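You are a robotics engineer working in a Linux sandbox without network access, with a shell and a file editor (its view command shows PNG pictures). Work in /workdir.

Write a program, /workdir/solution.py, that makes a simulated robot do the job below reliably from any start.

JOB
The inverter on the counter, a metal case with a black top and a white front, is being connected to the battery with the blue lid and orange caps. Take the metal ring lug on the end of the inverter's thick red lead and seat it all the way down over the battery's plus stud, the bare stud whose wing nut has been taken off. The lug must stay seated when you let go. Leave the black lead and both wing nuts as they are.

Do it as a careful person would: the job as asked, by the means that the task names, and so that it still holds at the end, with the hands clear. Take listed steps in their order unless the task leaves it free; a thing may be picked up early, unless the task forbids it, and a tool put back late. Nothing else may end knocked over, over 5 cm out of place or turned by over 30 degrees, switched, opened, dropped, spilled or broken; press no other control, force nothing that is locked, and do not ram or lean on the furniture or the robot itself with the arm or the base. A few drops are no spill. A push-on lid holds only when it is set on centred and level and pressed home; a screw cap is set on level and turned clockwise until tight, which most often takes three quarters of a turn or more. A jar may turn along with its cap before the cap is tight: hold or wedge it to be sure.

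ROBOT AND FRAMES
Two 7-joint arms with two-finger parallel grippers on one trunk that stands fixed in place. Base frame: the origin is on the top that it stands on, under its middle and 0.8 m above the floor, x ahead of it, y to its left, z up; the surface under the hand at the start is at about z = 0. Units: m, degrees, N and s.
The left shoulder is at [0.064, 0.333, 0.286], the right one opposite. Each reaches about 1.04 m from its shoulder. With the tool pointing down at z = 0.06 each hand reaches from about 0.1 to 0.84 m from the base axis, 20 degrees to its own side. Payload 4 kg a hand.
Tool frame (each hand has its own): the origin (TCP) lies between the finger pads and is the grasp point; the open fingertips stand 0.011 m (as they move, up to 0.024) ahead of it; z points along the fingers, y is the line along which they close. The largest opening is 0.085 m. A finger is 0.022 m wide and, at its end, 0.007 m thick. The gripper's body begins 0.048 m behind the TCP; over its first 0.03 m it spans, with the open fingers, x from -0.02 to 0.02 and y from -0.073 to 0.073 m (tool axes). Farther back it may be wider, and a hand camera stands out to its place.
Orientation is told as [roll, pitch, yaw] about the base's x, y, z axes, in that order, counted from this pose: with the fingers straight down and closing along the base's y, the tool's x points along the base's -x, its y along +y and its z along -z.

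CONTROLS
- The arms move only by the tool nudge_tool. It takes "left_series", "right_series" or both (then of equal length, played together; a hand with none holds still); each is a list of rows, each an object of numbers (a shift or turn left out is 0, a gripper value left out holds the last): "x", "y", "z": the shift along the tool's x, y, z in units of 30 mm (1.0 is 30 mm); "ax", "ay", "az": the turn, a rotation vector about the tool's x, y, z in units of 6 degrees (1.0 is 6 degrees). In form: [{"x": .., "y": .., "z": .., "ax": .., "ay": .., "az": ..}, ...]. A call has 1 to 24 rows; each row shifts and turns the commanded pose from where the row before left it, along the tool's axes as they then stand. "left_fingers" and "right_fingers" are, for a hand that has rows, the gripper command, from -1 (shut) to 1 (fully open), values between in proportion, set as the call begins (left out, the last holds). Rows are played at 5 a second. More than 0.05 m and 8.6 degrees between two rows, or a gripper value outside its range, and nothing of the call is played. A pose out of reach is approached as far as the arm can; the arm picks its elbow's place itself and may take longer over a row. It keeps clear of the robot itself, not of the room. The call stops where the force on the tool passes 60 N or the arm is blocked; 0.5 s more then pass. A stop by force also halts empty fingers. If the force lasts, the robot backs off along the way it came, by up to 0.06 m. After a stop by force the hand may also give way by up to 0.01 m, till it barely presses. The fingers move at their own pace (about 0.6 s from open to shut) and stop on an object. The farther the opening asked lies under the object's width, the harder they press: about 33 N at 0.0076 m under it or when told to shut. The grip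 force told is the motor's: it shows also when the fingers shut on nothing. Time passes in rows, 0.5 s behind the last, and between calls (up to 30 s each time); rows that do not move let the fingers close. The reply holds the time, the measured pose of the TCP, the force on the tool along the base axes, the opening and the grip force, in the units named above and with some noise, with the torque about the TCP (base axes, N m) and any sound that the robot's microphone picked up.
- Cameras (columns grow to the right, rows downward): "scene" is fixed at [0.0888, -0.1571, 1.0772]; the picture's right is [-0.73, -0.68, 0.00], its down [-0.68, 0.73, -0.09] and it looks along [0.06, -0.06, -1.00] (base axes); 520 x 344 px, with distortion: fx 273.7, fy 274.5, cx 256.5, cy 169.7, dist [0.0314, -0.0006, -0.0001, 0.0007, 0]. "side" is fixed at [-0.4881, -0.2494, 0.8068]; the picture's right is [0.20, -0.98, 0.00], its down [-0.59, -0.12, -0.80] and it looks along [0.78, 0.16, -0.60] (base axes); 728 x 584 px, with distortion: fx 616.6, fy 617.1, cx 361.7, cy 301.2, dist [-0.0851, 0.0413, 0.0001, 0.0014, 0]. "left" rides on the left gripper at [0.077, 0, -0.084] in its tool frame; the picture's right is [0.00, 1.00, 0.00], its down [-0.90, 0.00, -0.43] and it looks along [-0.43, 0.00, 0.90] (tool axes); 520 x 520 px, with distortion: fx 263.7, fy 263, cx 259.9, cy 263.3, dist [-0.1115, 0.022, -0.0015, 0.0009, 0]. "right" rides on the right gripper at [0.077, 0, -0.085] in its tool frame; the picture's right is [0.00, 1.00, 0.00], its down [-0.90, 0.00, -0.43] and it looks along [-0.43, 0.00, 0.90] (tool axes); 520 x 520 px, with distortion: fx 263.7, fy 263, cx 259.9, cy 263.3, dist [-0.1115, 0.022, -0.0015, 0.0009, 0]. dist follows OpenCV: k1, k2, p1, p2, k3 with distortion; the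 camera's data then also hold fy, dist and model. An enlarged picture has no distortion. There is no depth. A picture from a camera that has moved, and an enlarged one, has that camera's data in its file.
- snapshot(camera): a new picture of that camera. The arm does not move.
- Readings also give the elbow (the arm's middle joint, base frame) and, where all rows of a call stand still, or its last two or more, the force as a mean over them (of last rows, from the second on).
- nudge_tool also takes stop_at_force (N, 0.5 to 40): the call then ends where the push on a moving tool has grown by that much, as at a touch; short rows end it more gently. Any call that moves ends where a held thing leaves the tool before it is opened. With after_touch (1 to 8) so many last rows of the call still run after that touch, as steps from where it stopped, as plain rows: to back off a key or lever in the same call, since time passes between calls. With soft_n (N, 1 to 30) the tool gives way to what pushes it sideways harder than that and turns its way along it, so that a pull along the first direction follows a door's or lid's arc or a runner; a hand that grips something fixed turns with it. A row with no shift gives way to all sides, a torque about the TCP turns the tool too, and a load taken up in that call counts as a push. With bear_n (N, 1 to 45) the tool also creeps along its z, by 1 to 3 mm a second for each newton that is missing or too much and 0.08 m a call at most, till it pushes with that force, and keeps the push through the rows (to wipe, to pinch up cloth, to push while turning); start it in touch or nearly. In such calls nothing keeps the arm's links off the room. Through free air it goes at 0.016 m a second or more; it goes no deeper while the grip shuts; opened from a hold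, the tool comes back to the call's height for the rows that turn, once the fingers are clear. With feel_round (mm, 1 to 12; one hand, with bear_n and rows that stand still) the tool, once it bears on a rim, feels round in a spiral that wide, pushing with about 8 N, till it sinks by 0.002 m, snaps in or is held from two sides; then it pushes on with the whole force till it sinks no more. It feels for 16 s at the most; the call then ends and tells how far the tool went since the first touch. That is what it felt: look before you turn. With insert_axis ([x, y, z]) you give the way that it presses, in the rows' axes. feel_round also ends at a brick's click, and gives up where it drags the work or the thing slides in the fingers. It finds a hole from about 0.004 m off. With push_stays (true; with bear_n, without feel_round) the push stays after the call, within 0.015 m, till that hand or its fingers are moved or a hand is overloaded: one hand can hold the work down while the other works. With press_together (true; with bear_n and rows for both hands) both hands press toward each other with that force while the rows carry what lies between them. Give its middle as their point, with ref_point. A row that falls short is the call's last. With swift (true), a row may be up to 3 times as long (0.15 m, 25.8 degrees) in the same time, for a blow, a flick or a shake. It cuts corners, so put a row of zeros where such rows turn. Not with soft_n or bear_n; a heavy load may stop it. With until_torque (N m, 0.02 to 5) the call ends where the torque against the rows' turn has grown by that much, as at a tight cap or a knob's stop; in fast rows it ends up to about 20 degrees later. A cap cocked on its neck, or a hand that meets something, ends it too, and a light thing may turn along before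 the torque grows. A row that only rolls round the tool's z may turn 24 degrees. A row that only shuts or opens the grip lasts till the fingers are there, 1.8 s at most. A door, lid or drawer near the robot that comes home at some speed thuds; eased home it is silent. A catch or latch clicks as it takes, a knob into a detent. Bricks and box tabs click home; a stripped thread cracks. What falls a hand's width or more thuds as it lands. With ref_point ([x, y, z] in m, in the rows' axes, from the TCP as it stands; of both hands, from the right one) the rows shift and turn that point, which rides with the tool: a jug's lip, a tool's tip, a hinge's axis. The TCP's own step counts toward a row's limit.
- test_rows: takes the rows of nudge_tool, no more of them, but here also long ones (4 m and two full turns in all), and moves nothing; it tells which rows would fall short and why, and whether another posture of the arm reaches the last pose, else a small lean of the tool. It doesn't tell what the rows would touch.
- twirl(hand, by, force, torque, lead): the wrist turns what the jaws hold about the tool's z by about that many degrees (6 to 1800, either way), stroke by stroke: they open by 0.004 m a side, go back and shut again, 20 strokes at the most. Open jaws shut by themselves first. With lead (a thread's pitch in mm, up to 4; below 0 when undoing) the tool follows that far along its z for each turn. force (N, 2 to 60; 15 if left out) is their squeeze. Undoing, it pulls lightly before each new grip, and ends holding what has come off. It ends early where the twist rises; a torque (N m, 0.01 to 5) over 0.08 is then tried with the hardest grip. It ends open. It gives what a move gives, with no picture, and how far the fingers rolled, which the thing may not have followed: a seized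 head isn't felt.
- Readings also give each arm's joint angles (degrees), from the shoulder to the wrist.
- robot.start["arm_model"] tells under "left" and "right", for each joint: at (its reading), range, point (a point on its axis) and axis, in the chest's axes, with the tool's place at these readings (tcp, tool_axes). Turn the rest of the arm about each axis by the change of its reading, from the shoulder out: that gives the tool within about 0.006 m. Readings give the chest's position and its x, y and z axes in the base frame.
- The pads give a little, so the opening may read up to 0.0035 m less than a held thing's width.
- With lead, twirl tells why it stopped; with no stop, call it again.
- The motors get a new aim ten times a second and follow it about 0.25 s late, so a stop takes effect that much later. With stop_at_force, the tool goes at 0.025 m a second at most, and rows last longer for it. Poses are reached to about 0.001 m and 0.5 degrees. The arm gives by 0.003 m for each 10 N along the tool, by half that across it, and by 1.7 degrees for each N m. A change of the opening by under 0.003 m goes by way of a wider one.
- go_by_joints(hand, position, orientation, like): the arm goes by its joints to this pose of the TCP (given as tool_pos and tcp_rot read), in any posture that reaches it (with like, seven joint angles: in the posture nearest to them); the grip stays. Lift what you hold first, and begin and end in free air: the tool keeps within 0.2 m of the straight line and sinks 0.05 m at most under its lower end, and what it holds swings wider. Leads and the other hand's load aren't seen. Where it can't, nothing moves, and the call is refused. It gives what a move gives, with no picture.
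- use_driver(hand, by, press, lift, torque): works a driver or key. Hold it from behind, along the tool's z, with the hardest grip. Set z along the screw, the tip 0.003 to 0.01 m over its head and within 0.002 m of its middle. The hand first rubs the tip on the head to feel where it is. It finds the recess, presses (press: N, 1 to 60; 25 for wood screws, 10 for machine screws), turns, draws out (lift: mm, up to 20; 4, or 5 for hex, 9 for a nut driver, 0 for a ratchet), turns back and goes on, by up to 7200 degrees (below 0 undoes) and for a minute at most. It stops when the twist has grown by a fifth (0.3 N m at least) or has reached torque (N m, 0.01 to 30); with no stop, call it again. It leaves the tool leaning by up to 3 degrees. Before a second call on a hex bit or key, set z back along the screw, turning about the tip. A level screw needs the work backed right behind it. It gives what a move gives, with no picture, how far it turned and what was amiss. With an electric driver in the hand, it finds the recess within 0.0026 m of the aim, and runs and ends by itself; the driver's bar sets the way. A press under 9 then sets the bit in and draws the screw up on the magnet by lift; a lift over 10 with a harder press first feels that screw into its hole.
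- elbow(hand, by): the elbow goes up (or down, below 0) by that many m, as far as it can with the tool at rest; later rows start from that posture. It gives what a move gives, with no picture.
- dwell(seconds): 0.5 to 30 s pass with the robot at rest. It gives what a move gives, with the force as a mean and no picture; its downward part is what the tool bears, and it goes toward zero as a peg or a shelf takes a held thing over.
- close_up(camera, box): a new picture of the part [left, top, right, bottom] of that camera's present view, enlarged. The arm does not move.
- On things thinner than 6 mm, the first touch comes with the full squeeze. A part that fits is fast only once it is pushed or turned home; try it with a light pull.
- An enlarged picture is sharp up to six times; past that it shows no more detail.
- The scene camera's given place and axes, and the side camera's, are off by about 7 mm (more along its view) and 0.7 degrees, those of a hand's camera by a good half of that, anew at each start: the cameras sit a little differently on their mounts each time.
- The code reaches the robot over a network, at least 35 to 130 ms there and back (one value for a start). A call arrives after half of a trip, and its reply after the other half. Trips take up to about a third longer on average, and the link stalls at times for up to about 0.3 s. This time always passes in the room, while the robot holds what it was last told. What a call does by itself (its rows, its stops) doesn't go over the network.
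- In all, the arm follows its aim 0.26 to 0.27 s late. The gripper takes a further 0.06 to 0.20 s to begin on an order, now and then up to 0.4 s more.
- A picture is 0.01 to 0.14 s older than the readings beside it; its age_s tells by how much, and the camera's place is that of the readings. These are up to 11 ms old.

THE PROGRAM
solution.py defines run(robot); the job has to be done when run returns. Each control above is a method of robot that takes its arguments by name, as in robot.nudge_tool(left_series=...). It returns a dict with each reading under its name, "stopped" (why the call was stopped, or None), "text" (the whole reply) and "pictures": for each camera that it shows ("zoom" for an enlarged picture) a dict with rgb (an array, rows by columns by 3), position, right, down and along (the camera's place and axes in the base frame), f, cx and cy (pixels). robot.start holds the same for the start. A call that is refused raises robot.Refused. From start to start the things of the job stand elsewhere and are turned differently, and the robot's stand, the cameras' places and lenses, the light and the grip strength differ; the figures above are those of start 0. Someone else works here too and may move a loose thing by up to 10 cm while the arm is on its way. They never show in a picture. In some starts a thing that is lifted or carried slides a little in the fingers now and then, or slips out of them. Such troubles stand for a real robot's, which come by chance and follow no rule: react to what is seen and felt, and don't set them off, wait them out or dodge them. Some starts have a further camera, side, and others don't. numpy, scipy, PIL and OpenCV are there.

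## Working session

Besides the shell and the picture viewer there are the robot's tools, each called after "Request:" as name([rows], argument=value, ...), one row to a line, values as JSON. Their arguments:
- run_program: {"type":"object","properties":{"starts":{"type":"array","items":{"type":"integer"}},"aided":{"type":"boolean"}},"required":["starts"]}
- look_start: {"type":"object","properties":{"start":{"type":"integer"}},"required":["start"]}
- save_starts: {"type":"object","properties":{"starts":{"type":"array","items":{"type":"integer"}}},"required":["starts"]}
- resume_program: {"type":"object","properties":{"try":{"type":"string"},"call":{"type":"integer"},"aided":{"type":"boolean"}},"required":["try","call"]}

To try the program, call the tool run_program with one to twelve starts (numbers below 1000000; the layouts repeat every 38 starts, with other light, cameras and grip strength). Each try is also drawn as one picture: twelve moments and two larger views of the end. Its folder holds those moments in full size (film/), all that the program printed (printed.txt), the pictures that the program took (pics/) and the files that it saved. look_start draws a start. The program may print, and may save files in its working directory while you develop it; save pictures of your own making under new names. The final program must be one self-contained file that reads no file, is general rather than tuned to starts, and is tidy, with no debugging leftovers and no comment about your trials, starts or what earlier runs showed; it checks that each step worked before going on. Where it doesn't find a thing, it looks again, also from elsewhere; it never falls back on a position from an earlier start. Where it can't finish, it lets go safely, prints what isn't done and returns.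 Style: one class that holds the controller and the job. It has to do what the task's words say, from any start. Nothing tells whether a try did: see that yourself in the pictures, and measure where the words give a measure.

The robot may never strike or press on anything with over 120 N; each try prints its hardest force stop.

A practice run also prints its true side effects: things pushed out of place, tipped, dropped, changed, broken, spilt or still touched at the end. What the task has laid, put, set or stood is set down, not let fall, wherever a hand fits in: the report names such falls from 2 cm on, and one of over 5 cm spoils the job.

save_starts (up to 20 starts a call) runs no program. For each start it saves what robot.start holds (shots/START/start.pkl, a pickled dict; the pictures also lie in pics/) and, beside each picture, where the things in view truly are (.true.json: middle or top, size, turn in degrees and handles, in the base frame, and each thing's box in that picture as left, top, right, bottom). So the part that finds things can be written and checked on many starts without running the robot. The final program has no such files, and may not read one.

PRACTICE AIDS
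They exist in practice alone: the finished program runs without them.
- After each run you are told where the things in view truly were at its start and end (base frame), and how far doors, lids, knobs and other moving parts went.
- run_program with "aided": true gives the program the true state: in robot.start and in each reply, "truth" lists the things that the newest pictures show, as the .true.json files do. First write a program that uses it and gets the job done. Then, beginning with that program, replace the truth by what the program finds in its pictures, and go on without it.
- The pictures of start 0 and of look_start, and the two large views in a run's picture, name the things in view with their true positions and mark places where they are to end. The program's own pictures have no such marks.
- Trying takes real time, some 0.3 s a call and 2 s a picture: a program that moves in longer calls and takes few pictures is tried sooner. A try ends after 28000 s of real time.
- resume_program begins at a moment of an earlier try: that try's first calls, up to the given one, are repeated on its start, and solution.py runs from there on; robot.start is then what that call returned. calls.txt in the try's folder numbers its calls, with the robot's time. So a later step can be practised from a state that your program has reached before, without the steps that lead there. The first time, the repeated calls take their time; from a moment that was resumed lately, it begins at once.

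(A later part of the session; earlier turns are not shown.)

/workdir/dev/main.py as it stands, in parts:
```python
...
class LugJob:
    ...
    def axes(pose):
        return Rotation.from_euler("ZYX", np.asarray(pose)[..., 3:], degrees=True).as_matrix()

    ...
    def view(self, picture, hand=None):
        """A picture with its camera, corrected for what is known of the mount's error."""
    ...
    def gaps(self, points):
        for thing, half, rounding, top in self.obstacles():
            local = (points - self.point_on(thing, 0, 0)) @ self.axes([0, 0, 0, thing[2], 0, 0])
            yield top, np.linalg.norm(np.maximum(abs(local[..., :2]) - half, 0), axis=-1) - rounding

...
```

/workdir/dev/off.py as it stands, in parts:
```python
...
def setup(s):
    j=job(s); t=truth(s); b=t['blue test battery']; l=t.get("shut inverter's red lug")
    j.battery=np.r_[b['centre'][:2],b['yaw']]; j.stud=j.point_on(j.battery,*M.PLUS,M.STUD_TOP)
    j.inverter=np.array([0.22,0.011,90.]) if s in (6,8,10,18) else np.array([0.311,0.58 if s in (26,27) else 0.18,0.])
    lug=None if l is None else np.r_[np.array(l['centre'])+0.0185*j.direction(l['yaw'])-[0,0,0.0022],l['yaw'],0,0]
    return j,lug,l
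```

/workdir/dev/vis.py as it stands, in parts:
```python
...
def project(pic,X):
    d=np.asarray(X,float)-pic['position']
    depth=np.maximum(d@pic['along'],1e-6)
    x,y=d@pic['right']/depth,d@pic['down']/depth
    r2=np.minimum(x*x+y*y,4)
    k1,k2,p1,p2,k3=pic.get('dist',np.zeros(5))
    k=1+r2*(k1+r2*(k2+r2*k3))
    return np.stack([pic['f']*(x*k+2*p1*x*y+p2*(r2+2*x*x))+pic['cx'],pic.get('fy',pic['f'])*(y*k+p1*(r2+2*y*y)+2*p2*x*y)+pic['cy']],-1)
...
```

```bash
cd /workdir; sed -n 800,1140p dev/main.py
```

```text
        self.trail = [plan.grasp]
        across = self.axes(plan.grasp)[:, 1]
        held = np.r_[sleeve - across * ((sleeve - plan.grasp[:3]) @ across), plan.heading, seen[4], 0]
        held[:3] -= self.axes(held) @ SLEEVE
        plan.hold = plan.first_hold = self.relative(plan.grasp, held)

    def carry(self, plan, route):
        for pose in route:
            if abs(pose - self.trail[-1]).max() > 0.012:
                self.tow(plan.hand, pose)
                self.trail.append(pose)
                self.note("carry", [self.pose(plan.hand), self.state[plan.hand + "_ft_force"]], 0)

    def lay_out(self, lug):
        """Moves a lug that lies too cramped for a good grasp out to the open counter."""
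        plan, lug = self.plan_grasp(lug, self.open_spot())
        self.pick_up(plan, lug)
        self.carry(plan, plan.route[1:])
        self.feel(plan.hand, self.shifted(plan.hand, [0, 0, -0.016]), 4)
        self.trail = []
        self.let_go()

    def held_lug(self, hand, hold, place=None, within=None, otherwise=None):
        """Measures how the lug has slid and turned in the hand; touch may have told the ring's `place` in part."""
        pose = self.pose(hand)
        guess = self.as_pose(pose[:3] + self.axes(pose) @ hold[:3], self.axes(pose) @ self.axes(hold), 0)
        view = self.look(hand, guess[:3], 0.03)
        width = 0.012 if hold[0] < 0 else 1

        def moved(changes):
            poses = guess + changes
            poses[:, :3] = guess[:3] + self.axes(guess) @ SLEEVE + np.einsum(
                "nij,nj->ni", self.axes(poses), changes[:, :3] - SLEEVE)
            return poses

        def score(changes, probes):
            poses = moved(changes)
            doubt = np.log1p((changes / [0.004, 0.002, 0.002, 4, 12, 12]) ** 2).sum(1)
            if place is not None:
                doubt = doubt / 3 + (((poses[:, :3] - place) / within) ** 2).sum(1)
            return self.ring_outline(view, poses, probes, width) - 0.015 * doubt

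        for spread in ([0.005, 0.002, 0.003, 1, 10, 20], [0.012, 0.003, 0.006, 1, 40, 45]):
            change, _ = self.fit(lambda changes: score(changes, (0.0006, 0.0015)), np.zeros(6), spread)
            change, best = self.fit(lambda changes: score(changes, (0.00015, 0.0004)), change,
                                    [0.003, 0.002, 0.003, 1, 6, 10])
            self.note("held", moved(change[None])[0], np.r_[best, change[:3] * 1000, change[3:]])
            if best > 0.42:
                return self.relative(pose, moved(change[None])[0])
        if otherwise is None:
            raise Setback("the ring is not seen in the hand")
        return otherwise

    def hooked(self, hand, heading):
        """Tells by a light pull to the side whether the stud is in the ring."""
        pose = self.pose(hand)
        met = self.feel(hand, self.shifted(hand, 0.006 * self.direction(heading + 90)), 4, 0.001)
        self.note("hooked", [met, self.pose(hand) - pose], 0)
        self.play(hand, self.rows(self.pose(hand), pose, 0.002))
        return met

    def ring_at(self, plan, height, lean=(3, 0), aside=0):
        """The hand's pose with the ring round the stud's axis at this height, leaning more if the arm needs it."""
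        lug = np.r_[np.r_[self.stud[:2], height + RING_THICKNESS] + aside, plan.heading + plan.turn, lean]
        extra = np.arange(-16, 17, 2)
        poses = np.array([self.holding_pose(lug + [0, 0, 0, 0, pitch, 0], plan.hold, self.pose(plan.hand)[3])
                          for pitch in extra])
        return poses[np.argmin(np.maximum(self.strain(plan.hand, poses), 0.85) + 0.025 * abs(extra))]

    def bear(self, hand, force, **options):
        down = self.tool_axes(self.pose(hand)).T @ [0, 0, -1]
        self.play(hand, [{}] * 14, bear_n=force, insert_axis=down.tolist(), **options)

    def thread(self, plan):
        """Lowers the ring over the stud, feeling round for it where the ring lands on its tip."""
        hand, heading = plan.hand, plan.heading + plan.turn
        plan.hold = self.held_lug(hand, plan.hold)
        self.tow(hand, self.ring_at(plan, STUD_TOP + 0.012, aside=-0.05 * self.direction(heading)))
        stud = self.spot_stud(self.look(hand, self.stud, 0.025), self.stud, 0.012, True)
        if np.linalg.norm(stud - self.stud) > 0.0015:
            self.stud = stud
        self.trail.append(self.ring_at(plan, STUD_TOP + 0.012))
        self.tow(hand, self.trail[-1], 0.0015)
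        self.note("over", [self.pose(hand) - self.trail[-1], self.state[hand + "_ft_force"]], 0)

        def depth():
            return self.ring_at(plan, STUD_TOP)[2] - self.pose(hand)[2]

        for tries in range(5):
            plan.hold = self.held_lug(hand, plan.hold)
            self.move(hand, self.ring_at(plan, STUD_TOP + 0.008), step=0.004, within=0.0015)
            met = self.sink(hand, self.ring_at(plan, STUD_TOP - 0.011), 3.5)
            self.note("down", [met, self.pose(hand) - self.ring_at(plan, STUD_TOP), self.state[hand + "_ft_force"]], 0)
            if met and depth() < 0.005:
                if tries:
                    self.bear(hand, 6, feel_round=3)
                    self.note("felt", [self.state["text"][:0], self.state["stopped"], self.pose(hand) - self.ring_at(plan, STUD_TOP)], 0)
                else:
                    plan.hold = self.held_lug(hand, plan.hold, self.stud + [0, 0, RING_THICKNESS], (1, 1, 0.0004))
            if depth() > 0.005 and (self.snapped or self.hooked(hand, heading)):
                self.trail = []
                return
            self.move(hand, self.shifted(hand, [0, 0, max(depth(), 0) + 0.006]), step=0.004)
        raise Setback("the ring did not go over the stud")

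    def snap_on(self, plan):
        """Pushes the ring gently down on the post, rocking it till it snaps home, and tries it with a light pull."""
        hand, heard, pull = plan.hand, len(self.sounds), 0
        for lean, force in (((3, 0), 8), ((9, 0), 10), ((-3, 0), 11)):
            if not self.snapped and len(self.sounds) == heard:
                self.play(hand, self.rows(self.pose(hand), self.ring_at(plan, POST_TOP + 0.003, lean), 0.003) + [{}])
                plan.hold = self.held_lug(hand, plan.hold, self.stud, (0.001, 0.001, 1), plan.hold)
                self.play(hand, self.rows(self.pose(hand), self.ring_at(plan, POST_TOP + 0.003, lean), 0.003) + [{}] * 3)
                pull = np.clip(-self.state[hand + "_ft_force"][2], 0, 10)
                self.feel(hand, self.ring_at(plan, POST_TOP - 0.006, lean), force, 0.0006)
                self.note("pushed", [lean, self.pose(hand) - self.ring_at(plan, POST_TOP, lean), pull, self.state[hand + "_ft_force"], self.snapped], 0)
        for _ in range(14):
            lacking = self.state[hand + "_ft_force"][2] + pull + 4
            if self.snapped and lacking > 0:
                rise = np.clip(0.0003 * lacking, 0.0012, 0.004)
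                self.play(hand, self.rows(self.pose(hand), self.shifted(hand, [0, 0, rise]), 0.001) + [{}] * 2)
        self.note("pulled", [plan.heading + plan.turn, self.state[hand + "_ft_force"], self.snapped], 0)
        return self.snapped

    def stays_alone(self, plan):
        """Opens the fingers a little; should the ring then pop off the post, they take the lug again."""
        hand = plan.hand
        self.play(hand, self.rows(self.pose(hand), self.shifted(hand, [0, 0, -0.003]), 0.001))
        self.grip(hand, 0.02)
        self.play(hand, [{}] * 8)
        if not self.snapped:
            plan.hold = plan.first_hold
            self.play(hand, self.rows(self.pose(hand), self.ring_at(plan, POST_TOP), 0.002) + [{}])
            self.grip(hand, 0)
            self.note("regrasped", [self.pose(hand), self.state[hand + "_finger_gap"]], 0)
        return self.snapped

    def swivel(self, plan, turn):
        """Turns the threaded lug about the stud, and tells whether the arm and the lead allow it."""
        hand = plan.hand
        for step in np.linspace(plan.turn, turn, int(abs(turn - plan.turn) / 7) + 2)[1:]:
            before, plan.turn = plan.turn, step
            goal = self.ring_at(plan, POST_TOP + 0.003)
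            if self.strain(hand, goal[None])[0] > 1 or self.clearance(goal[None])[0] < 0.004 \
                    or self.play(hand, self.rows(self.pose(hand), goal, 0.003) + [{}]) \
                    or abs(self.state[hand + "_ft_torque"][2]) > 0.8:
                self.note("no swivel", [step, self.strain(hand, goal[None]), self.clearance(goal[None]), self.state[hand + "_ft_torque"]], 0)
                plan.turn = before
                return False
        return True

    def fasten(self, plan):
        """Presses the ring home and lets go. While it snaps but does not hold, the lug is turned and pressed again."""
        hand, first, pitch, heard = plan.hand, plan.turn, plan.hold[4], len(self.sounds)
        side = self.first_side(plan.heading + first)
        held = self.snap_on(plan) and self.stays_alone(plan)
        for way in (side, -side):
            for step in range(1, 8):
                firm = self.holding(hand) and abs(plan.hold[4] - pitch) < 14
                if held or len(self.sounds) == heard or not firm or not self.swivel(plan, first + way * step * 20):
                    break
                held = self.snap_on(plan) and self.stays_alone(plan)
        if not held:
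            self.bear(hand, 4)
            self.grip(hand, 0.016)
        self.grip(hand, 0.035)
        self.play(hand, self.rows(self.pose(hand), self.shifted(hand, [0, 0, 0.04]), 0.004))

    def lug_on_stud(self, hand):
        """The pose of a lug whose ring is on the stud, seen from two sides, or None."""
        self.grip(hand, 0.06)
        views = []
        for twist in (-45, 45):
            self.travel(hand, self.upright(hand, self.stud, TRAVEL - 0.01, twist))
            views.append(self.look(hand, self.stud - [0, 0, 0.012], 0.055))
        middle = np.r_[self.stud[:2], POST_TOP + 0.009, 0, 0, 0]
        lug, _ = self.fit(lambda poses: np.mean([self.lug_likeness(view, poses) for view in views], 0),
                          middle, [0.001, 0.001, 0.007, 180, 30, 1])
        lug, score = self.fit_lug(views, np.r_[middle[:3], lug[3], 0, 0], [0.002, 0.002, 0.008, 12, 35, 35])
        self.note("on stud", lug, score)
        return lug if score > 0.34 else None

    def press_home(self, hand, heading):
        """Presses the ring down with a fingertip on either side of the stud; tells whether it lay under them."""
        above = self.upright(hand, self.stud, STUD_TOP + FINGERTIP + 0.015, 0)
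        above[3] += (heading - above[3] + 90) % 180 - 90
        self.travel(hand, above)
        self.grip(hand, 0.0115)
        self.sink(hand, above - [0, 0, 0.021, 0, 0, 0], 8, 0.004)
        self.feel(hand, np.r_[above[:2], POST_TOP + FINGERTIP - 0.004, above[3:]], 20, 0.001)
        height = self.pose(hand)[2] - FINGERTIP - POST_TOP
        self.note("pressed", [height, self.pose(hand) - above, self.state[hand + "_ft_force"], self.snapped], 0)
        self.play(hand, self.rows(self.pose(hand), self.shifted(hand, [0, 0, 0.001]), 0.001))
        self.grip(hand, 0.028)
        self.play(hand, self.rows(self.pose(hand), above, 0.006))
        return height > RING_THICKNESS / 2

    def seat(self, hand):
        """Presses the ring home, on its high side, till it stays flat on the post with the hand away."""
        misses = 0
        for turn in (0, 0, 45, -45, None):
            lug = self.lug_on_stud(hand)
            normal = np.array([1, 0, 0]) if lug is None else self.axes(lug)[:, 2]
            if self.snapped and lug is not None and lug[2] + RING_RADIUS * np.hypot(*normal[:2]) < POST_TOP + 0.0065:
                return
            if turn is None or misses > (lug is not None):
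                break
            misses = 0 if self.press_home(hand, self.bearing(normal) + 90 + turn) else misses + 1
        self.sounds, self.sense = [], -self.sense
        raise Setback("the ring does not stay down on the post")

    def shove(self, thing, box, key, towards, distance):
        """Slides a box by this distance with shut fingers, pushing on the face behind its point `key`."""
        angle = thing[2] + 90 * round((self.bearing(towards - key) - thing[2]) / 90)
        way, across = self.direction(angle), self.direction(angle + 90)
        depth, width = box.half[::1 if round((angle - thing[2]) / 90) % 2 == 0 else -1]
        middle = self.point_on(thing, 0, 0, box.push_height)
        place = middle - (depth + 0.04) * way + np.clip((key - middle) @ across, 0.02 - width, width - 0.02) * across
        starts = {hand: self.upright(hand, place, place[2], 0) for hand in SHOULDER}
        for pose in starts.values():
            pose[3] += (angle - pose[3] + 90) % 180 - 90
        hand = min(self.free_hands(), key=lambda hand: self.strain(hand, starts[hand][None])[0])
        self.make_room(hand, [place, middle])
        self.travel(hand, starts[hand] + [0, 0, 0.06, 0, 0, 0])
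        self.grip(hand, 0)
        self.move(hand, starts[hand], stop_at_force=8)
        if not self.feel(hand, self.shifted(hand, 0.05 * way), 4):
            raise Setback("a thing to be eased closer is no longer where it was")
        touch, stroke = self.pose(hand), way + [0, 0, box.lift]
        for _ in range(24):
            moved, force = (self.pose(hand) - touch)[:3], np.linalg.norm(self.state[hand + "_ft_force"])
            step = min(distance - moved @ way, 0.008 if force < 38 else 0.003)
            self.note("  push", [moved, self.state[hand + "_ft_force"]], 0)
            if step < 0.002 or moved[2] > 0.032 or force > MAX_PUSH \
                    or self.play(hand, self.rows(self.pose(hand), self.shifted(hand, step * stroke), 0.002)):
                break
        self.play(hand, self.rows(self.pose(hand), self.shifted(hand, -0.035 * way), 0.01))

    def leeway(self, name):
        """How far the battery or the inverter is still to be eased towards the other for the lead to reach."""
        distance = min(self.lead_needed(self.stud) + SLACK - LEAD_LENGTH, MAX_SHIFT - np.linalg.norm(self.eased[name][:2]))
        return distance if distance > 0.006 and abs(self.eased[name][2]) < MAX_TURN else 0

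    def ease(self, name, plan=None):
        """Eases the battery or the inverter closer; a lead that is held is kept taut, so that it cannot get under."""
        box, find = (BATTERY, self.find_battery) if name == "battery" else (INVERTER, self.find_inverter)
        for _ in range(6):
            self.note("lacking", [name, self.lead_needed(self.stud), self.leeway(name), self.eased[name]], 0)
            if not self.leeway(name):
                return
            if plan:
                self.feel(plan.hand, self.ring_at(plan, STUD_TOP + 0.016), 6, 0.004)
                self.note("taut", [self.pose(plan.hand), self.state[plan.hand + "_ft_force"]], 0)
            before, ends = getattr(self, name), [self.stud, self.point_on(self.inverter, *LEAD_EXIT)]
            self.shove(before, box, *(ends if box is BATTERY else ends[::-1]), self.leeway(name))
            find()
            after = getattr(self, name)
            self.eased[name] += self.point_on(after, box.middle, 0, self.wrap(after[2] - before[2])) \
                - self.point_on(before, box.middle, 0)

    def note(self, *what):
        pass

    def let_go(self):
        """Sets a held lug down where it was picked up, and raises the hands upright out of the work."""
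        for hand in SHOULDER:
            if self.holding(hand):
                for pose in self.trail[::-1]:
                    if self.clearance(pose[None])[0] > 0:
                        self.play(hand, self.rows(self.pose(hand), pose, 0.005), stop_at_force=15)
            if self.state[hand + "_finger_force"] > 5:
                self.grip(hand, max(0.022, self.state[hand + "_finger_gap"] + 0.008))
            pose = self.pose(hand)
            if pose[2] < TRAVEL - 0.03:
                self.play(hand, self.rows(pose, np.r_[pose[:2], TRAVEL - 0.03, pose[3:]], 0.02))
            if abs(pose[4:]).max() > 5:
                self.play(hand, self.rows(self.pose(hand), np.r_[pose[:2], TRAVEL, pose[3], 0, 0], 0.02))
        self.trail = []

    def prepare(self):
        """Finds the things and makes room and slack where they lack; gives the grasp and the lug's pose."""
        self.find_battery()
        if self.inverter is None:
            self.find_inverter()
        lug = self.find_lug()
        if self.cramped(lug):
            self.lay_out(lug)
            lug = self.find_lug()
        if self.leeway("battery"):
            self.ease("battery")
            lug = self.find_lug()
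        plan, lug = self.plan_grasp(lug)
        if self.leeway("inverter") and plan.hand == self.pusher():
            self.ease("inverter")
            return self.plan_grasp(self.find_lug())
        return plan, lug

    def on_stud(self, lug):
        return np.linalg.norm(lug[:2] - self.stud[:2]) < HOLE_RADIUS

    def bring_over(self, plan):
        """Carries the lug up to the stud, the other hand easing the inverter after it if the lead is too short."""
        self.carry(plan, plan.route[1:-1])
        if self.leeway("inverter") and plan.hand != self.pusher():
            self.ease("inverter", plan)
            self.make_room(plan.hand, [self.stud])
        self.carry(plan, plan.route[-1:])

    def attempt(self):
        if not self.snapped:
            plan, lug = self.prepare()
            self.hand = plan.hand
            self.pick_up(plan, lug)
            if self.on_stud(lug):
                plan.turn, self.trail = 0, []
            else:
                self.bring_over(plan)
                self.thread(plan)
            self.fasten(plan)
        self.seat(self.hand)

    def run(self):
        for _ in range(ATTEMPTS):
            try:
                self.attempt()
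                print("Done: the red lug is seated on the plus stud.")
                return
            except (Setback, self.robot.Refused) as setback:
                reason = setback
                self.note("SETBACK", str(setback), 0)
                self.let_go()
        print(f"Not done: the red lug is not seated on the plus stud, as {reason}.")


def run(robot):
    LugJob(robot).run()
```

```bash
cd /workdir; cat dev/mk.sh dev/wrap.py dev/an.py dev/pv.py dev/off.py dev/tab.py; ls runs/058_start32 runs/058_start36 runs/058_start26 runs/058_start20; ls shots | head -50; ls shots/0
```

```text
#!/bin/sh
cd /workdir && cat dev/main.py dev/wrap.py | sed "s/^ATTEMPTS = 8/ATTEMPTS = ${1:-2}/" > solution.py && python3 -c "import ast;ast.parse(open('solution.py').read())"


# ---- development wrapper
import traceback, time, pickle
np.set_printoptions(precision=4, suppress=True, linewidth=220)
class Spy:
    def __init__(s, robot):
        s._r = robot; s.start = robot.start; s.Refused = robot.Refused; s.truth = {}; s.n = 0; s.take(robot.start)
    def take(s, o):
        t = o.get('truth')
        if t:
            for x in (t['things'] if isinstance(t, dict) else t): s.truth[x['name']] = x
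    def __getattr__(s, k):
        f = getattr(s._r, k)
        def g(**a):
            o = f(**a); s.n += 1; s.take(o)
            for x in o['text'].split('\n'):
                if x.startswith('heard'): print(f'[{s.n}]', x, file=Dev.log)
            if o.get('stopped') and 'as was asked' not in o['stopped']: print(f'[{s.n}] stopped', o['stopped'][:150], file=Dev.log)
            return o
        return g
class Dev(LugJob):
    log = None
    def note(s, name, what, score):
        t = s.robot.truth; extra = ''
        l, b = t.get("shut inverter's red lug"), t.get('blue test battery')
        if name == 'battery' and b: extra = f"err {(what[:2]-b['centre'][:2])*1000} {s.wrap(what[2]-b['yaw']):.1f}"
        if name == 'stud' and b: extra = f"err {(what[:2]-s.point_on([*b['centre'][:2],b['yaw']],*PLUS)[:2])*1000}"
        if name == 'plan': what = f"{what['hand']} cost {what['cost']:.1f} gap {what['gap']:.3f} grasp {what['grasp']} flip {what['hold'][0] < 0} skew {what['skew']} turn {what['turn']:.0f}"
        if name in ('lug', 'close lug', 'held', 'on stud') and l:
            c = what[:3] + s.axes(what) @ [-0.0185, 0, 0.0022]
            extra = f"err {np.round((c-l['centre'])*1000,1)} {s.wrap(what[3]-l['yaw']):.1f} tilt {l['tilt']}"
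        if name == 'candidates': what = ' '.join(f"{p[:4]}{sc:.2f}" for p, sc in what)
        if name == 'test': what = what.replace('\n', ' ')[:400]
        if isinstance(what, list): what = ' '.join(str(np.round(w, 4) if isinstance(w, (np.ndarray, float)) else w)[:90] for w in what)
        print(f"[{s.robot.n} {s.state['clock']}] {name}: {what} | {np.round(score, 2)} {extra}", file=s.log, flush=True)
    def look(s, hand, target=None, radius=None):
        v = super().look(hand, target, radius)
        import inspect as I
        d = dict(vars(v)); d['rgb'] = np.uint8(d['rgb'])
        s.views.append(dict(n=s.robot.n, who=I.stack()[1].function, hand=hand, view=d, target=target, pose=s.pose(hand), truth=dict(s.robot.truth),
                            inverter=s.inverter, battery=s.battery, stud=s.stud, joints=s.state[hand+'_joint angles']))
        return v
def run(robot):
    Dev.log = open('log.txt', 'w')
    job = Dev(Spy(robot)); job.views = []
    try:
        job.run()
        l = job.robot.truth.get("shut inverter's red lug")
        job.note('END', f"snapped {job.snapped} {l and (l['centre'], l['yaw'], l['tilt'])}", 0)
    except Exception:
        traceback.print_exc(file=Dev.log); print(traceback.format_exc()[-200:])
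    finally:
        pickle.dump(job.views, open('views.pkl', 'wb')); Dev.log.close()
"""an.py run : one or two lines per try"""
import sys,glob,re
for d in sorted(glob.glob(f'/workdir/runs/{sys.argv[1]}*'),key=lambda d:int(d.split('start')[1])):
    out=[]
    for l in open(d+'/log.txt'):
        l=re.sub(r' +',' ',l.strip()).replace('[ ','['); n=l[1:].split()[0].rstrip(']') if l else ''
        m=re.search(r'plan: (\w)\w+ cost (\S+) gap (\S+) grasp \[(.*?)\] flip (\w)\w+ skew (\S+) turn (\S+)',l)
        if m: g=m[4].split(); out.append(f"PLAN {m[1]} c{m[2]} {'F' if m[5]=='T' else 'N'} sk{m[6]} p{float(g[4]):.0f} r{float(g[5]):.0f} t{m[7]}")
        elif 'SETBACK' in l: out.append(f"{n}:SETBACK "+l.split('SETBACK: ')[1][:70].replace(' | 0',''))
        elif 'END' in l: out.append(f"{n}:END "+l.split('END: ')[1].replace(' | 0',''))
        elif 'heard' in l: out.append(l.split('heard: ')[1])
        elif '] stopped' in l: out.append(f"{n}:stop "+l.split('): ')[-1][:40])
        elif ' held:' in l:
            m=re.search(r'\| \[(\S+) .*err \[(.*?)\] \S+ tilt (\d+)',l)
            if m: out.append(f"h{m[1]}/e{max(abs(float(x)) for x in m[2].split()):.1f}/t{m[3]}")
        elif ' grasped:' in l: out.append('g'+'/'.join(l.split('] ')[-1].split()[:2]))
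        elif 'landed:' in l: out.append('L%s/%.0f'%(l.split('landed: ')[1].split()[0],1000*float(l.split('[')[2].split()[2])))
        elif 'down:' in l: out.append('d%.0f'%(1000*float(l.split('[')[2].split()[2])))
        elif 'pushed:' in l:
            m=re.search(r'pushed: \((.*?)\) \[(.*?)\]',l); out.append('p(%s)%.1f'%(m[1].replace(' ',''),1000*float(m[2].split()[2])))
        elif 'pulled:' in l: out.append('@%.0f%s'%(float(l.split('pulled: ')[1].split()[0]),'HOLD' if 'True' in l else ''))
        elif 'no swivel' in l: out.append('noswivel'+l.split('no swivel:')[1][:-4])
        elif 'lacking:' in l and (float(l.split('lacking: ')[1].split()[1])>0.4): w=l.split('lacking: ')[1]; out.append('K'+w[0]+w[w.index(' '):].replace(' | 0',''))
        elif 'over:' in l: out.append('F['+l.split('[')[-1].split(']')[0]+']')
        elif ' tug:' in l: out.append('T['+l.split('[')[-1].split(']')[0]+']')
        elif 'regrasp' in l: out.append('REGRASP')
        elif 'felt:' in l: out.append('felt%.0f'%(1000*float(l.split('[')[-1].split()[2])))
        elif 'hooked: False' in l: out.append('unhooked')
        elif 'pressed:' in l: out.append('P%.1f'%(1000*float(l.split('pressed: ')[1].split()[0])))
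        elif 'on stud' in l: out.append('o'+l.split('| ')[1].split()[0])
        elif re.search(r'\] (close )?lug:',l):
            m=re.search(r'\| (\S+) err \[(.*?)\]',l)
            if m: out.append(f"l{m[1]}/e{max(abs(float(x)) for x in m[2].split()):.0f}")
        elif 'Error' in l or 'File' in l: out.append(l[:120])
        elif 'test:' in l and (not out or out[-1]!='x'): out.append('x')
    print(d.split('/')[-1],' '.join(out))
"""pv.py out cols size run:n,n,n ...  montage of the program's own views"""
import sys; sys.path.insert(0,'/workdir/dev')
from off import *
out,cols,size=sys.argv[1],int(sys.argv[2]),int(sys.argv[3]); ims=[]
for a in sys.argv[4:]:
    run,ns=a.split(':'); vs=views(run+'/..' if 0 else run) if 0 else None
    vs=pickle.load(open(f'/workdir/runs/{run}/views.pkl','rb'))
    for n in ns.split(','):
        for v in vs:
            if (n.isdigit() and v['n']==int(n)) or v['who']==n:
                im=cv2.resize(np.ascontiguousarray(v['view']['rgb'][...,::-1]),(size,size),interpolation=cv2.INTER_AREA)
                cv2.putText(im,f"{run} {v['n']} {v['who']}",(3,14),0,0.45,(0,255,255),1); ims.append(im)
while len(ims)%cols: ims.append(np.zeros_like(ims[0]))
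cv2.imwrite(out,np.vstack([np.hstack(ims[i:i+cols]) for i in range(0,len(ims),cols)]))
import sys,pickle,glob,time,numpy as np,cv2,importlib.util
from types import SimpleNamespace as NS
sys.path.insert(0,'/workdir/dev')
import main as M
np.set_printoptions(precision=4, suppress=True, linewidth=220)
def job(s=0):
    r=NS(start=pickle.load(open(f'/workdir/shots/{s}/start.pkl','rb')))
    j=M.LugJob(r); return j
def views(run):
    out=pickle.load(open((glob.glob(f"/workdir/runs/{run}/views.pkl") or glob.glob(f"/workdir/runs/{run}*/views.pkl"))[0],'rb'))
    for v in out:
        v['view']=NS(**v['view']); v['view'].rgb=np.float32(v['view'].rgb)
    return out
import json
def truth(s):
    out={}
    for f in glob.glob(f'/workdir/shots/{s}/**/*.true.json',recursive=True):
        t=json.load(open(f)); t=t['things'] if isinstance(t,dict) else t
        for x in t: out[x['name']]=x
    return out
def setup(s):
    j=job(s); t=truth(s); b=t['blue test battery']; l=t.get("shut inverter's red lug")
    j.battery=np.r_[b['centre'][:2],b['yaw']]; j.stud=j.point_on(j.battery,*M.PLUS,M.STUD_TOP)
    j.inverter=np.array([0.22,0.011,90.]) if s in (6,8,10,18) else np.array([0.311,0.58 if s in (26,27) else 0.18,0.])
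    lug=None if l is None else np.r_[np.array(l['centre'])+0.0185*j.direction(l['yaw'])-[0,0,0.0022],l['yaw'],0,0]
    return j,lug,l
import sys; sys.path.insert(0,'/workdir/dev')
from off import *
for s in (map(int,sys.argv[1:]) if sys.argv[1:] else range(38)):
    j,lug,l=setup(s)
    j.wound=j.wrap(lug[3]-j.bearing(j.lead_way(lug[:3]+j.axes(lug)@M.SLEEVE)))-360*(s in (24,28))
    t=time.process_time(); P=j.grasps(lug,M.SHOULDER,j.stud); t=time.process_time()-t
    f=lambda p: f"{p.hand[0]} c{p.cost:.1f} gap{p.gap*1000:.0f} {'F' if p.hold[0]<0 else 'N'} sk{p.skew:.0f} a{p.ahead} p{p.grasp[4]:.0f} r{p.grasp[5]:.0f} tw{p.grasp[3]-j.azimuth(p.hand,p.grasp):.0f} turn{p.turn:.0f} to{(p.heading+p.turn)%360:.0f} via{np.round((p.route[2]-p.route[1])[:3]*100)} top{p.route[3][2]:.2f}"
    Q=j.grasps(lug,M.SHOULDER,j.open_spot()) if not P or P[0].cost>6 else None
    print(s,'w%.0f'%j.wound,'|',f(P[0]) if P else None,'n',len(P),'| lay',(j.open_spot(),f(Q[0])) if Q else Q, f'{t:.0f}s')
runs/058_start20:
calls.txt
film.png
log.txt
printed.txt
solution.py

runs/058_start26:
calls.txt
film.png
log.txt
printed.txt
solution.py
views.pkl

runs/058_start32:
calls.txt
film.png
log.txt
printed.txt
solution.py
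views.pkl

runs/058_start36:
calls.txt
film.png
log.txt
printed.txt
solution.py
0
1
10
11
12
13
14
15
16
17
18
19
2
20
21
22
23
24
25
26
27
28
29
3
30
31
32
33
34
35
36
37
38
39
4
5
6
7
8
9
pics
start.pkl
```

```bash
cd /workdir; python3 dev/an.py 058 | cut -c1-2500; grep -E "plan:|close lug|\] lug" runs/058_start32/log.txt | cut -c1-250; python3 dev/pv.py /tmp/m.png 3 420 058_start32:pick_up,inspect
```

```text
058_start20 l0.8/e4 l0.73/e0 PLAN l c3.6 N sk40.0 p-6 r0 t104 l0.85/e2 L0.0/-4 g0.0108/42.1 h0.84/e1.1/t7 F[1.1, 2.0, -2.9] h0.75/e0.3/t8 d-11 h0.55/e0.5/t11 p(3,0)0.7 h0.55/e0.4/t12 p(9,0)-0.3 h0.56/e1.2/t12 p(-3,0)-0.1 @201 o0.43 snap P3.3 pop thud o0.26 P0.7 o0.26 159:SETBACK the ring does not stay down on the post l0.78/e4 l0.55/e4 PLAN l c2.2 N sk25.0 p-6 r0 t118 l0.78/e1 L0.0/-6 g0.0105/42.7 h0.78/e1.3/t6 F[1.7, 0.3, -2.5] h0.83/e0.7/t9 d-11 h0.53/e3.3/t11 p(3,0)1.5 h0.53/e2.8/t20 p(9,0)2.4 h0.53/e3.0/t8 p(-3,0)0.6 @216 o0.41 snap P3.1 pop o0.56 snap P3.0 pop o0.56 snap P3.2 pop thud o0.26 P0.2 o0.26 324:SETBACK the ring does not stay down on the post l0.76/e6 l0.58/e6 PLAN l c1.8 N sk10.0 p-15 r0 t107 l0.74/e3 L0.0/-7 g0.0108/43.0 h0.83/e1.0/t3 F[0.4, 0.5, -2.2] h0.77/e1.0/t9 d-11 h0.61/e0.4/t10 snap p(3,0)-1.6 pop @201 h0.59/e1.1/t2 p(3,0)-1.5 h0.54/e1.3/t11 p(9,0)0.8 h0.51/e0.7/t8 snap p(-3,0)-0.1 @221HOLD o0.59 426:END snapped True ([0.284, -0.18, 0.221], -139.0, 0)
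058_start26 l0.87/e8 l0.86/e2 x PLAN r c14.3 F sk40.0 p-33 r3 t-96 l0.82/e1 L0.0/-2 g0.0145/25.9 76:stop the held thing left the tool; the comman 76:SETBACK the lug slipped out of the fingers l0.85/e5 l0.86/e2 x PLAN r c16.9 F sk55.0 p-36 r-3 t-110 l0.83/e1 L0.0/-4 g0.0156/22.5 133:SETBACK the fingers did not close on the lug's sleeve l0.88/e7 l0.85/e2 x PLAN r c17.1 F sk55.0 p-36 r-3 t-109 l0.82/e1 L0.0/-5 g0.0159/25.9 199:SETBACK the fingers did not close on the lug's sleeve 202:END snapped False ([0.148, 0.361, 0.005], -66.0, 0)
058_start32 l0.52/e3 l0.63/e1 PLAN l c4.2 N sk-10.0 p-9 r3 t5 l0.18/e6 50:SETBACK the lug is no longer where it was l0.51/e5 l0.54/e8 PLAN l c2.6 N sk-10.0 p-6 r3 t6 l0.16/e10 80:SETBACK the lug is no longer where it was l0.51/e4 l0.83/e4 PLAN r c4.2 N sk-5.0 p-6 r3 t-15 l0.17/e5 122:SETBACK the lug is no longer where it was 124:END snapped False ([0.095, 0.025, 0.005], -126.0, 0)
058_start36 l0.25/e42 l0.22/e235 l0.25/e190 l0.24/e69 l0.11/e179 l0.23/e138 l0.27/e257 l0.17/e254 l0.23/e137 93:SETBACK the red lug was not found l0.25/e42 l0.21/e235 l0.25/e189 l0.23/e70 l0.11/e180 l0.28/e258 l0.19/e254 l0.25/e124 173:SETBACK the red lug was not found l0.25/e42 l0.22/e235 l0.25/e190 l0.23/e70 l0.11/e181 l0.29/e258 l0.23/e292 l0.23/e138 l0.27/e240 256:SETBACK the red lug was not found 256:END snapped False ([0.32, -0.142, 0.016], -125.0, 5)
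058_start37 l0.81/e8 l0.71/e2 PLAN l c7.5 N sk55.0 p18 r0 t84 l0.84/e2 L0.0/-6 g0.0108/24.7 h0.73/e1.4/t3 F[0.7, -1.2, -0.3] h0.78/e1.8/t1 d-11 h0.54/e1.6/t2 snap p(3,0)-3.4 pop @201 h0.57/e0.7/t3 p(3,0)-4.1 h0.6/e1.5/t4 p(9,0)-5.1 h0.53/e0.6/t10 p(-3,0)-2.4 @221 o0.37 snap P4.3 pop thud o0.26 P0.6 o0.26 161:SETBACK the ring does not stay down on the post l0.69/e7 l0.68/e2 PLAN r c1.5 N sk15.0 p15 r0 t102 l0.73/e1 L0.0/0 g0.0103/24.5 h0.77/e1.4/t1 F[-0.5, -0.9, -1.0] h0.81/e1.2/t3 d-11 h0.58/e1.4/t3 snap p(3,0)-1.8 pop @186 h0.6/e1.4/t0 p(3,0)-2.5 h0.64/e0.8/t5 p(9,0)-3.0 h0.56/e1.8/t7 p(-3,0)-0.3 @166 h0.59/e1.6/t0 p(3,0)-1.7 h0.56/e1.5/t6 p(9,0)-5.2 h0.51/e0.7/t7 p(-3,0)0.5 @146 snap o0.59 283:END snapped True ([0.285, -0.203, 0.221], 145.0, 0)
[24 37.5] lug: [  0.0874   0.0106   0.002  234.4015   1.0038  -2.3903] | 0.52 err [ 3.2  0.5 -0.4] 0.4 tilt 0
[44 82.9] lug: [  0.0839   0.0095   0.0022 235.2903   3.5937   6.07  ] | 0.63 err [-0.8 -0.3  0.5] 1.3 tilt 0
[45 82.9] plan: left cost 4.2 gap 0.005 grasp [   0.102     0.0376    0.0267 -134.7097   -9.        3.    ] flip False skew -10.0 turn 5 | 0 
[50 105.4] close lug: [  0.0927   0.0121   0.0027 243.1067  -1.9113   2.9158] | 0.18 err [ 6.   3.7 -0.7] 9.1 tilt 0
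[64 134.1] lug: [  0.0834   0.0098  -0.0001 236.4809  -6.687    5.9545] | 0.51 err [-1.5  0.5 -5.1] 2.5 tilt 0
[74 160.7] lug: [  0.0842   0.0082   0.0113 234.9148   0.0066  10.5804] | 0.54 err [-0.5 -1.4  8.5] 0.9 tilt 0
[75 160.7] plan: left cost 2.6 gap 0.009 grasp [   0.1022    0.0362    0.0334 -135.0852   -6.        3.    ] flip False skew -10.0 turn 6 | 0 
[80 184.5] close lug: [  0.0924   0.0195   0.0112 235.8517   0.1195   2.4037] | 0.16 err [7.7 9.8 8.4] 1.9 tilt 0
[94 213.3] lug: [  0.0836   0.0094   0.0012 236.8852  -7.1716   4.7114] | 0.51 err [-1.4  0.1 -4. ] 2.9 tilt 0
[116 268.2] lug: [  0.0835   0.0089   0.0051 235.1804   4.0235  -5.4348] | 0.83 err [-0.9 -1.1  3.5] 1.2 tilt 0
[117 268.2] plan: right cost 4.2 gap 0.006 grasp [  0.1016   0.0364   0.0294 230.1804  -6.       3.    ] flip False skew -5.0 turn -15 | 0 
[122 296.3] close lug: [  0.0864   0.0159   0.0055 230.8037  -0.4651   2.2884] | 0.17 err [3.  5.3 2.5] -3.2 tilt 0
```

View /tmp/m.png

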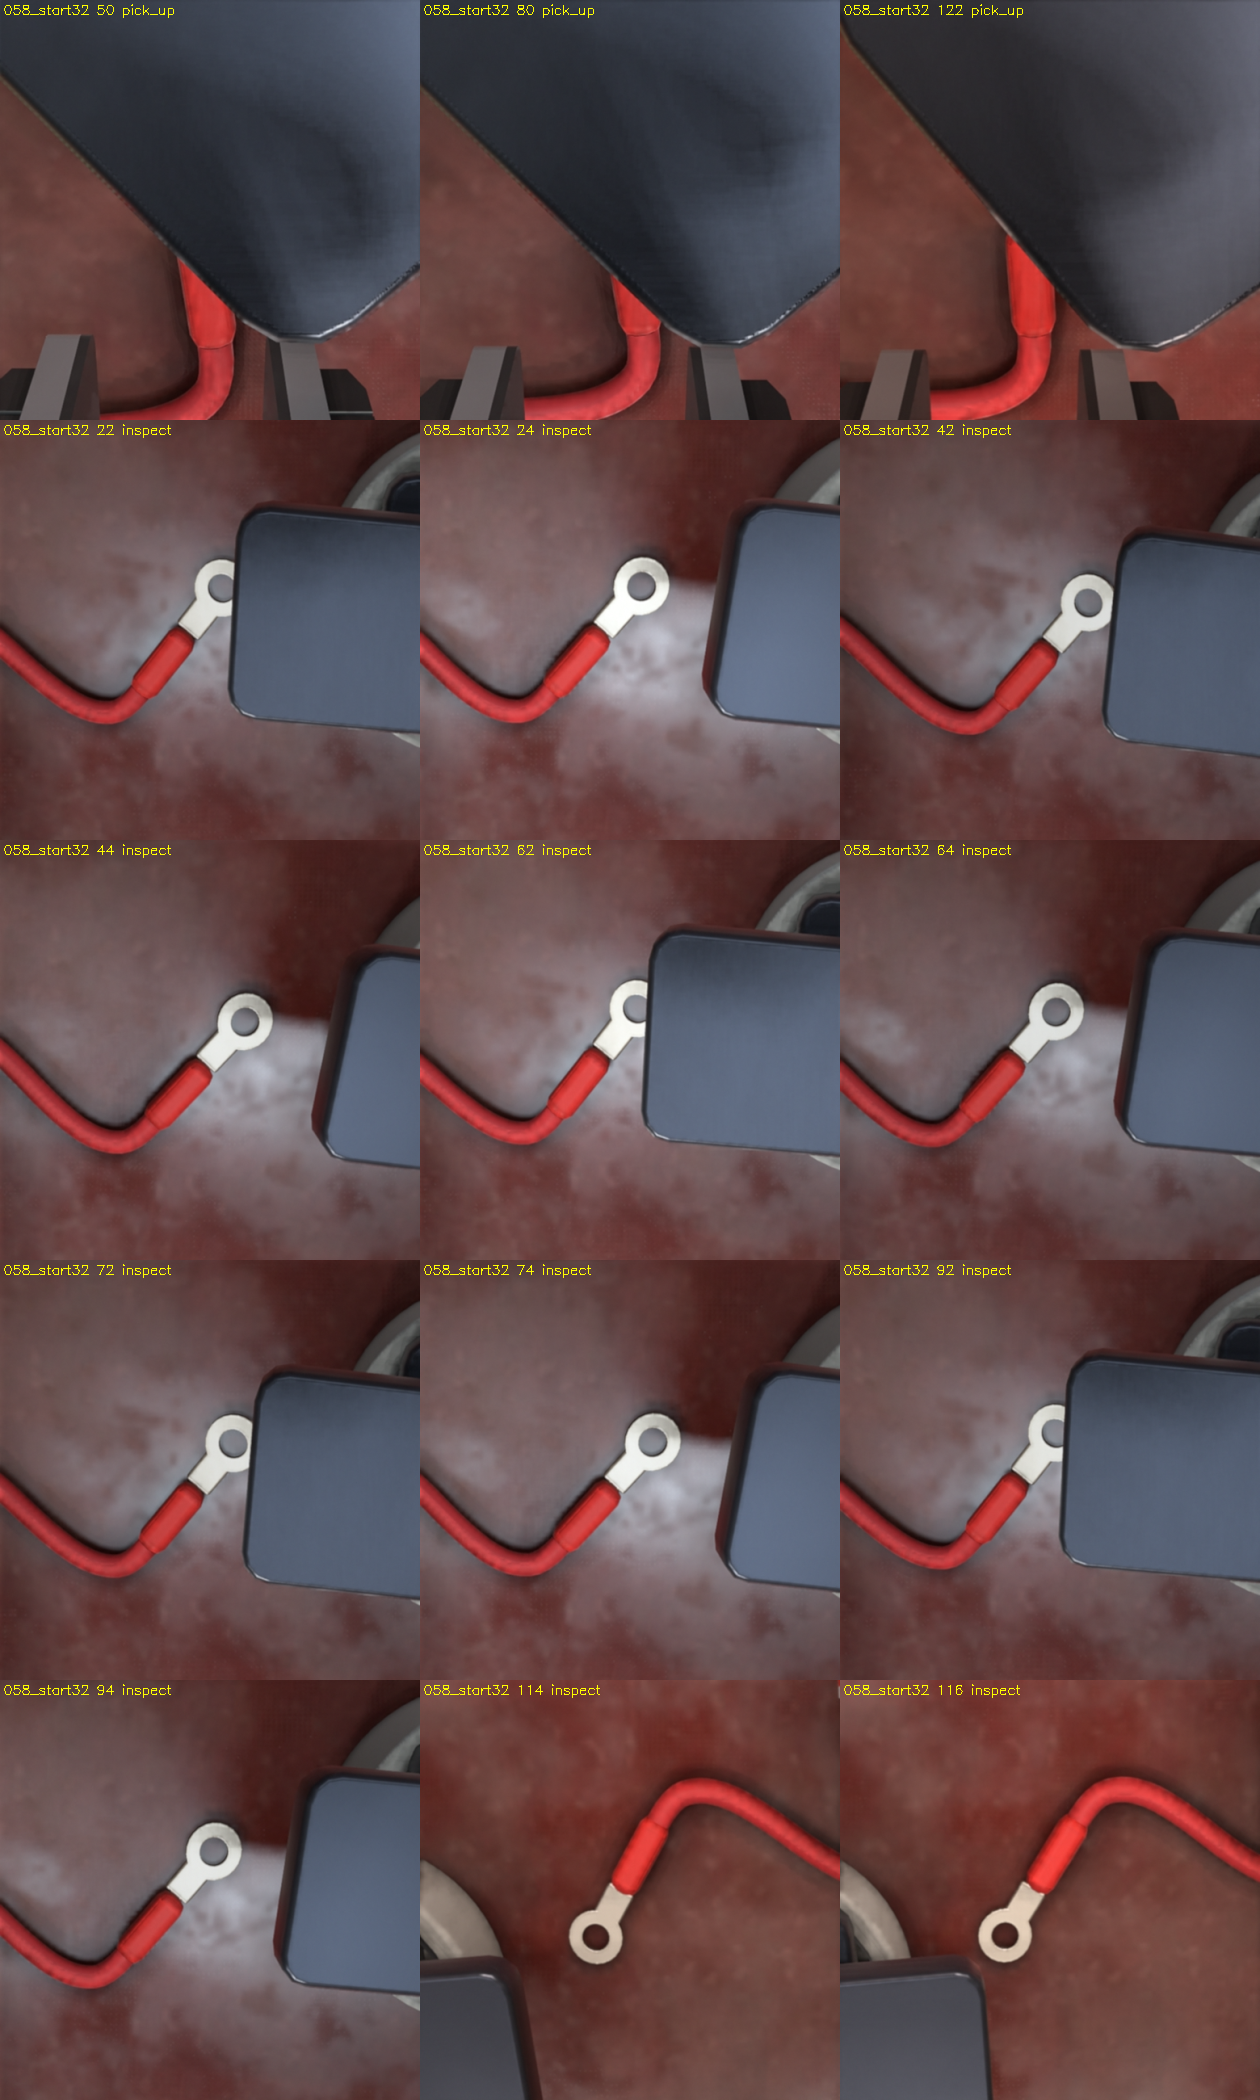

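```bash
cd /workdir; grep -E "candidates|battery:|inverter:" runs/058_start36/log.txt | head -12 | cut -c1-420; ls shots/36/pics; python3 - <<'E'
import sys; sys.path.insert(0,'dev')
from off import *
j,lug,l=setup(36); print(j.battery,j.stud,lug,l)
ims=[]
for c in ('scene','left','right','side'):
    p=j.robot.start['pictures'].get(c)
    if p is None: continue
    v=j.view(p); u=j.project(v,lug[:3]).astype(int); print(c,u)
    im=cv2.copyMakeBorder(np.uint8(v.rgb),200,200,200,200,0)[u[1]+140:u[1]+260,u[0]+140:u[0]+260]
    if im.shape[:2]==(120,120): ims.append(cv2.resize(im,(480,480),interpolation=cv2.INTER_CUBIC)[...,::-1])
cv2.imwrite('/tmp/m.png',np.hstack(ims))
print([ (t,round(float(g),4)) for t,g in j.gaps(lug[:3])]); print([ (t,round(float(g),4)) for t,g in j.gaps(lug[:3]+j.axes(lug)@M.SLEEVE)])
E
python3 dev/tab.py 36 26 27 28 34
```

```text
[8 13.2] battery: [  0.3195  -0.2915 270.5   ] | 0.82 err [-0.5 -1.5] 0.5
[14 17.5] inverter: [0.3115 0.1775 0.    ] | 0.72 
[18 24.4] candidates: [  0.3333  -0.1046   0.003  200.    ]0.23 | 0 
[27 40.1] candidates: [  0.552    0.0069   0.003  240.    ]0.37 [ 0.5291 -0.0501  0.003  40.    ]0.30 | 0 
[43 74.4] candidates: [  0.3272  -0.1066   0.003  200.    ]0.30 [  0.4017  -0.0971   0.003  350.    ]0.18 | 0 
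[54 95.2] candidates: [  0.4554  -0.0947   0.003  210.    ]0.21 [  0.3346  -0.1093   0.003  220.    ]0.20 [  0.3786  -0.0953   0.003  220.    ]0.18 [  0.3235  -0.162    0.211  190.    ]0.25 [  0.3726  -0.1613   0.211  230.    ]0.15 | 0 
[68 117.6] candidates: [  0.5857   0.0527   0.003  300.    ]0.31 [ 0.5805  0.0973  0.003  70.    ]0.26 | 0 
[83 144.7] candidates: [  0.4347  -0.0931   0.003  200.    ]0.24 [ 0.5301 -0.0411  0.003  40.    ]0.22 [  0.3927  -0.074    0.003  180.    ]0.19 [  0.3952  -0.3856   0.211  350.    ]0.17 | 0 
[93 163.6] candidates: [  0.5837   0.0458   0.003  300.    ]0.28 [  0.3289  -0.1072   0.003  200.    ]0.28 | 0 
[96 170.4] battery: [  0.3195  -0.2915 270.5   ] | 0.82 err [-0.5 -1.5] 0.5
[100 175.9] candidates: [  0.3337  -0.1037   0.003  200.    ]0.25 | 0 
[110 192.1] candidates: [  0.5519   0.0068   0.003  240.    ]0.35 [ 0.529  -0.0502  0.003  40.    ]0.29 | 0 
000_left.json
000_left.png
000_left.true.json
000_right.json
000_right.png
000_right.true.json
000_scene.json
000_scene.png
000_scene.true.json
000_side.json
000_side.png
000_side.true.json
[  0.32  -0.29 -90.  ] [ 0.27  -0.192  0.234] [   0.3094   -0.1572    0.0138 -125.        0.        0.    ] {'name': "shut inverter's red lug", 'centre': [0.32, -0.142, 0.016], 'size': [0.056, 0.019, 0.01], 'yaw': -125.0, 'tilt': 5, 'foot_top_z': [0.008, 0.023], 'box': [188, 141, 216, 163]}
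scene [233 212]
left [189 147]
right [441 128]
side [383 404]
[(0.152, 0.1802), (0.115, 0.2566), (0.203, 0.0), (0.223, 0.1013), (0.24, 0.0499), (0.045, 0.289), (0.11, 0.2774), (0.2, 0.3405), (0.36, 0.4913), (0.36, 0.2474)]
[(0.152, 0.1535), (0.115, 0.2241), (0.203, 0.0235), (0.223, 0.128), (0.24, 0.0544), (0.045, 0.295), (0.11, 0.283), (0.2, 0.347), (0.36, 0.4769), (0.36, 0.2781)]
36 w3 | l c9.6 gap5 N sk10 a0.0 p-36 r6 tw-56 turn-14 to231 via[2. 5. 9.] top0.28 n 16 | lay [] 2s
26 w102 | r c9.0 gap7 F sk25 a0.0 p-27 r3 tw59 turn-82 to240 via[ 5. -2.  9.] top0.23 n 16 | lay [] 2s
27 w-73 | l c15.9 gap10 N sk55 a0.0 p-33 r0 tw-186 turn59 to241 via[0. 0. 9.] top0.28 n 13 | lay [] 3s
28 w-259 | r c13.8 gap12 N sk0 a0.0 p9 r-3 tw-78 turn-66 to259 via[0. 0. 0.] top0.28 n 102 | lay (array([ 0.141, -0.045,  0.003]), 'r c4.0 gap5 N sk-10 a0.0 p-9 r0 tw-88 turn212 to167 via[ 1. -2.  9.] top0.28') 6s
34 w-142 | r c2.4 gap20 F sk10 a0.0 p0 r0 tw-173 turn164 to238 via[-1.  2.  0.] top0.28 n 21 | lay None 2s
```

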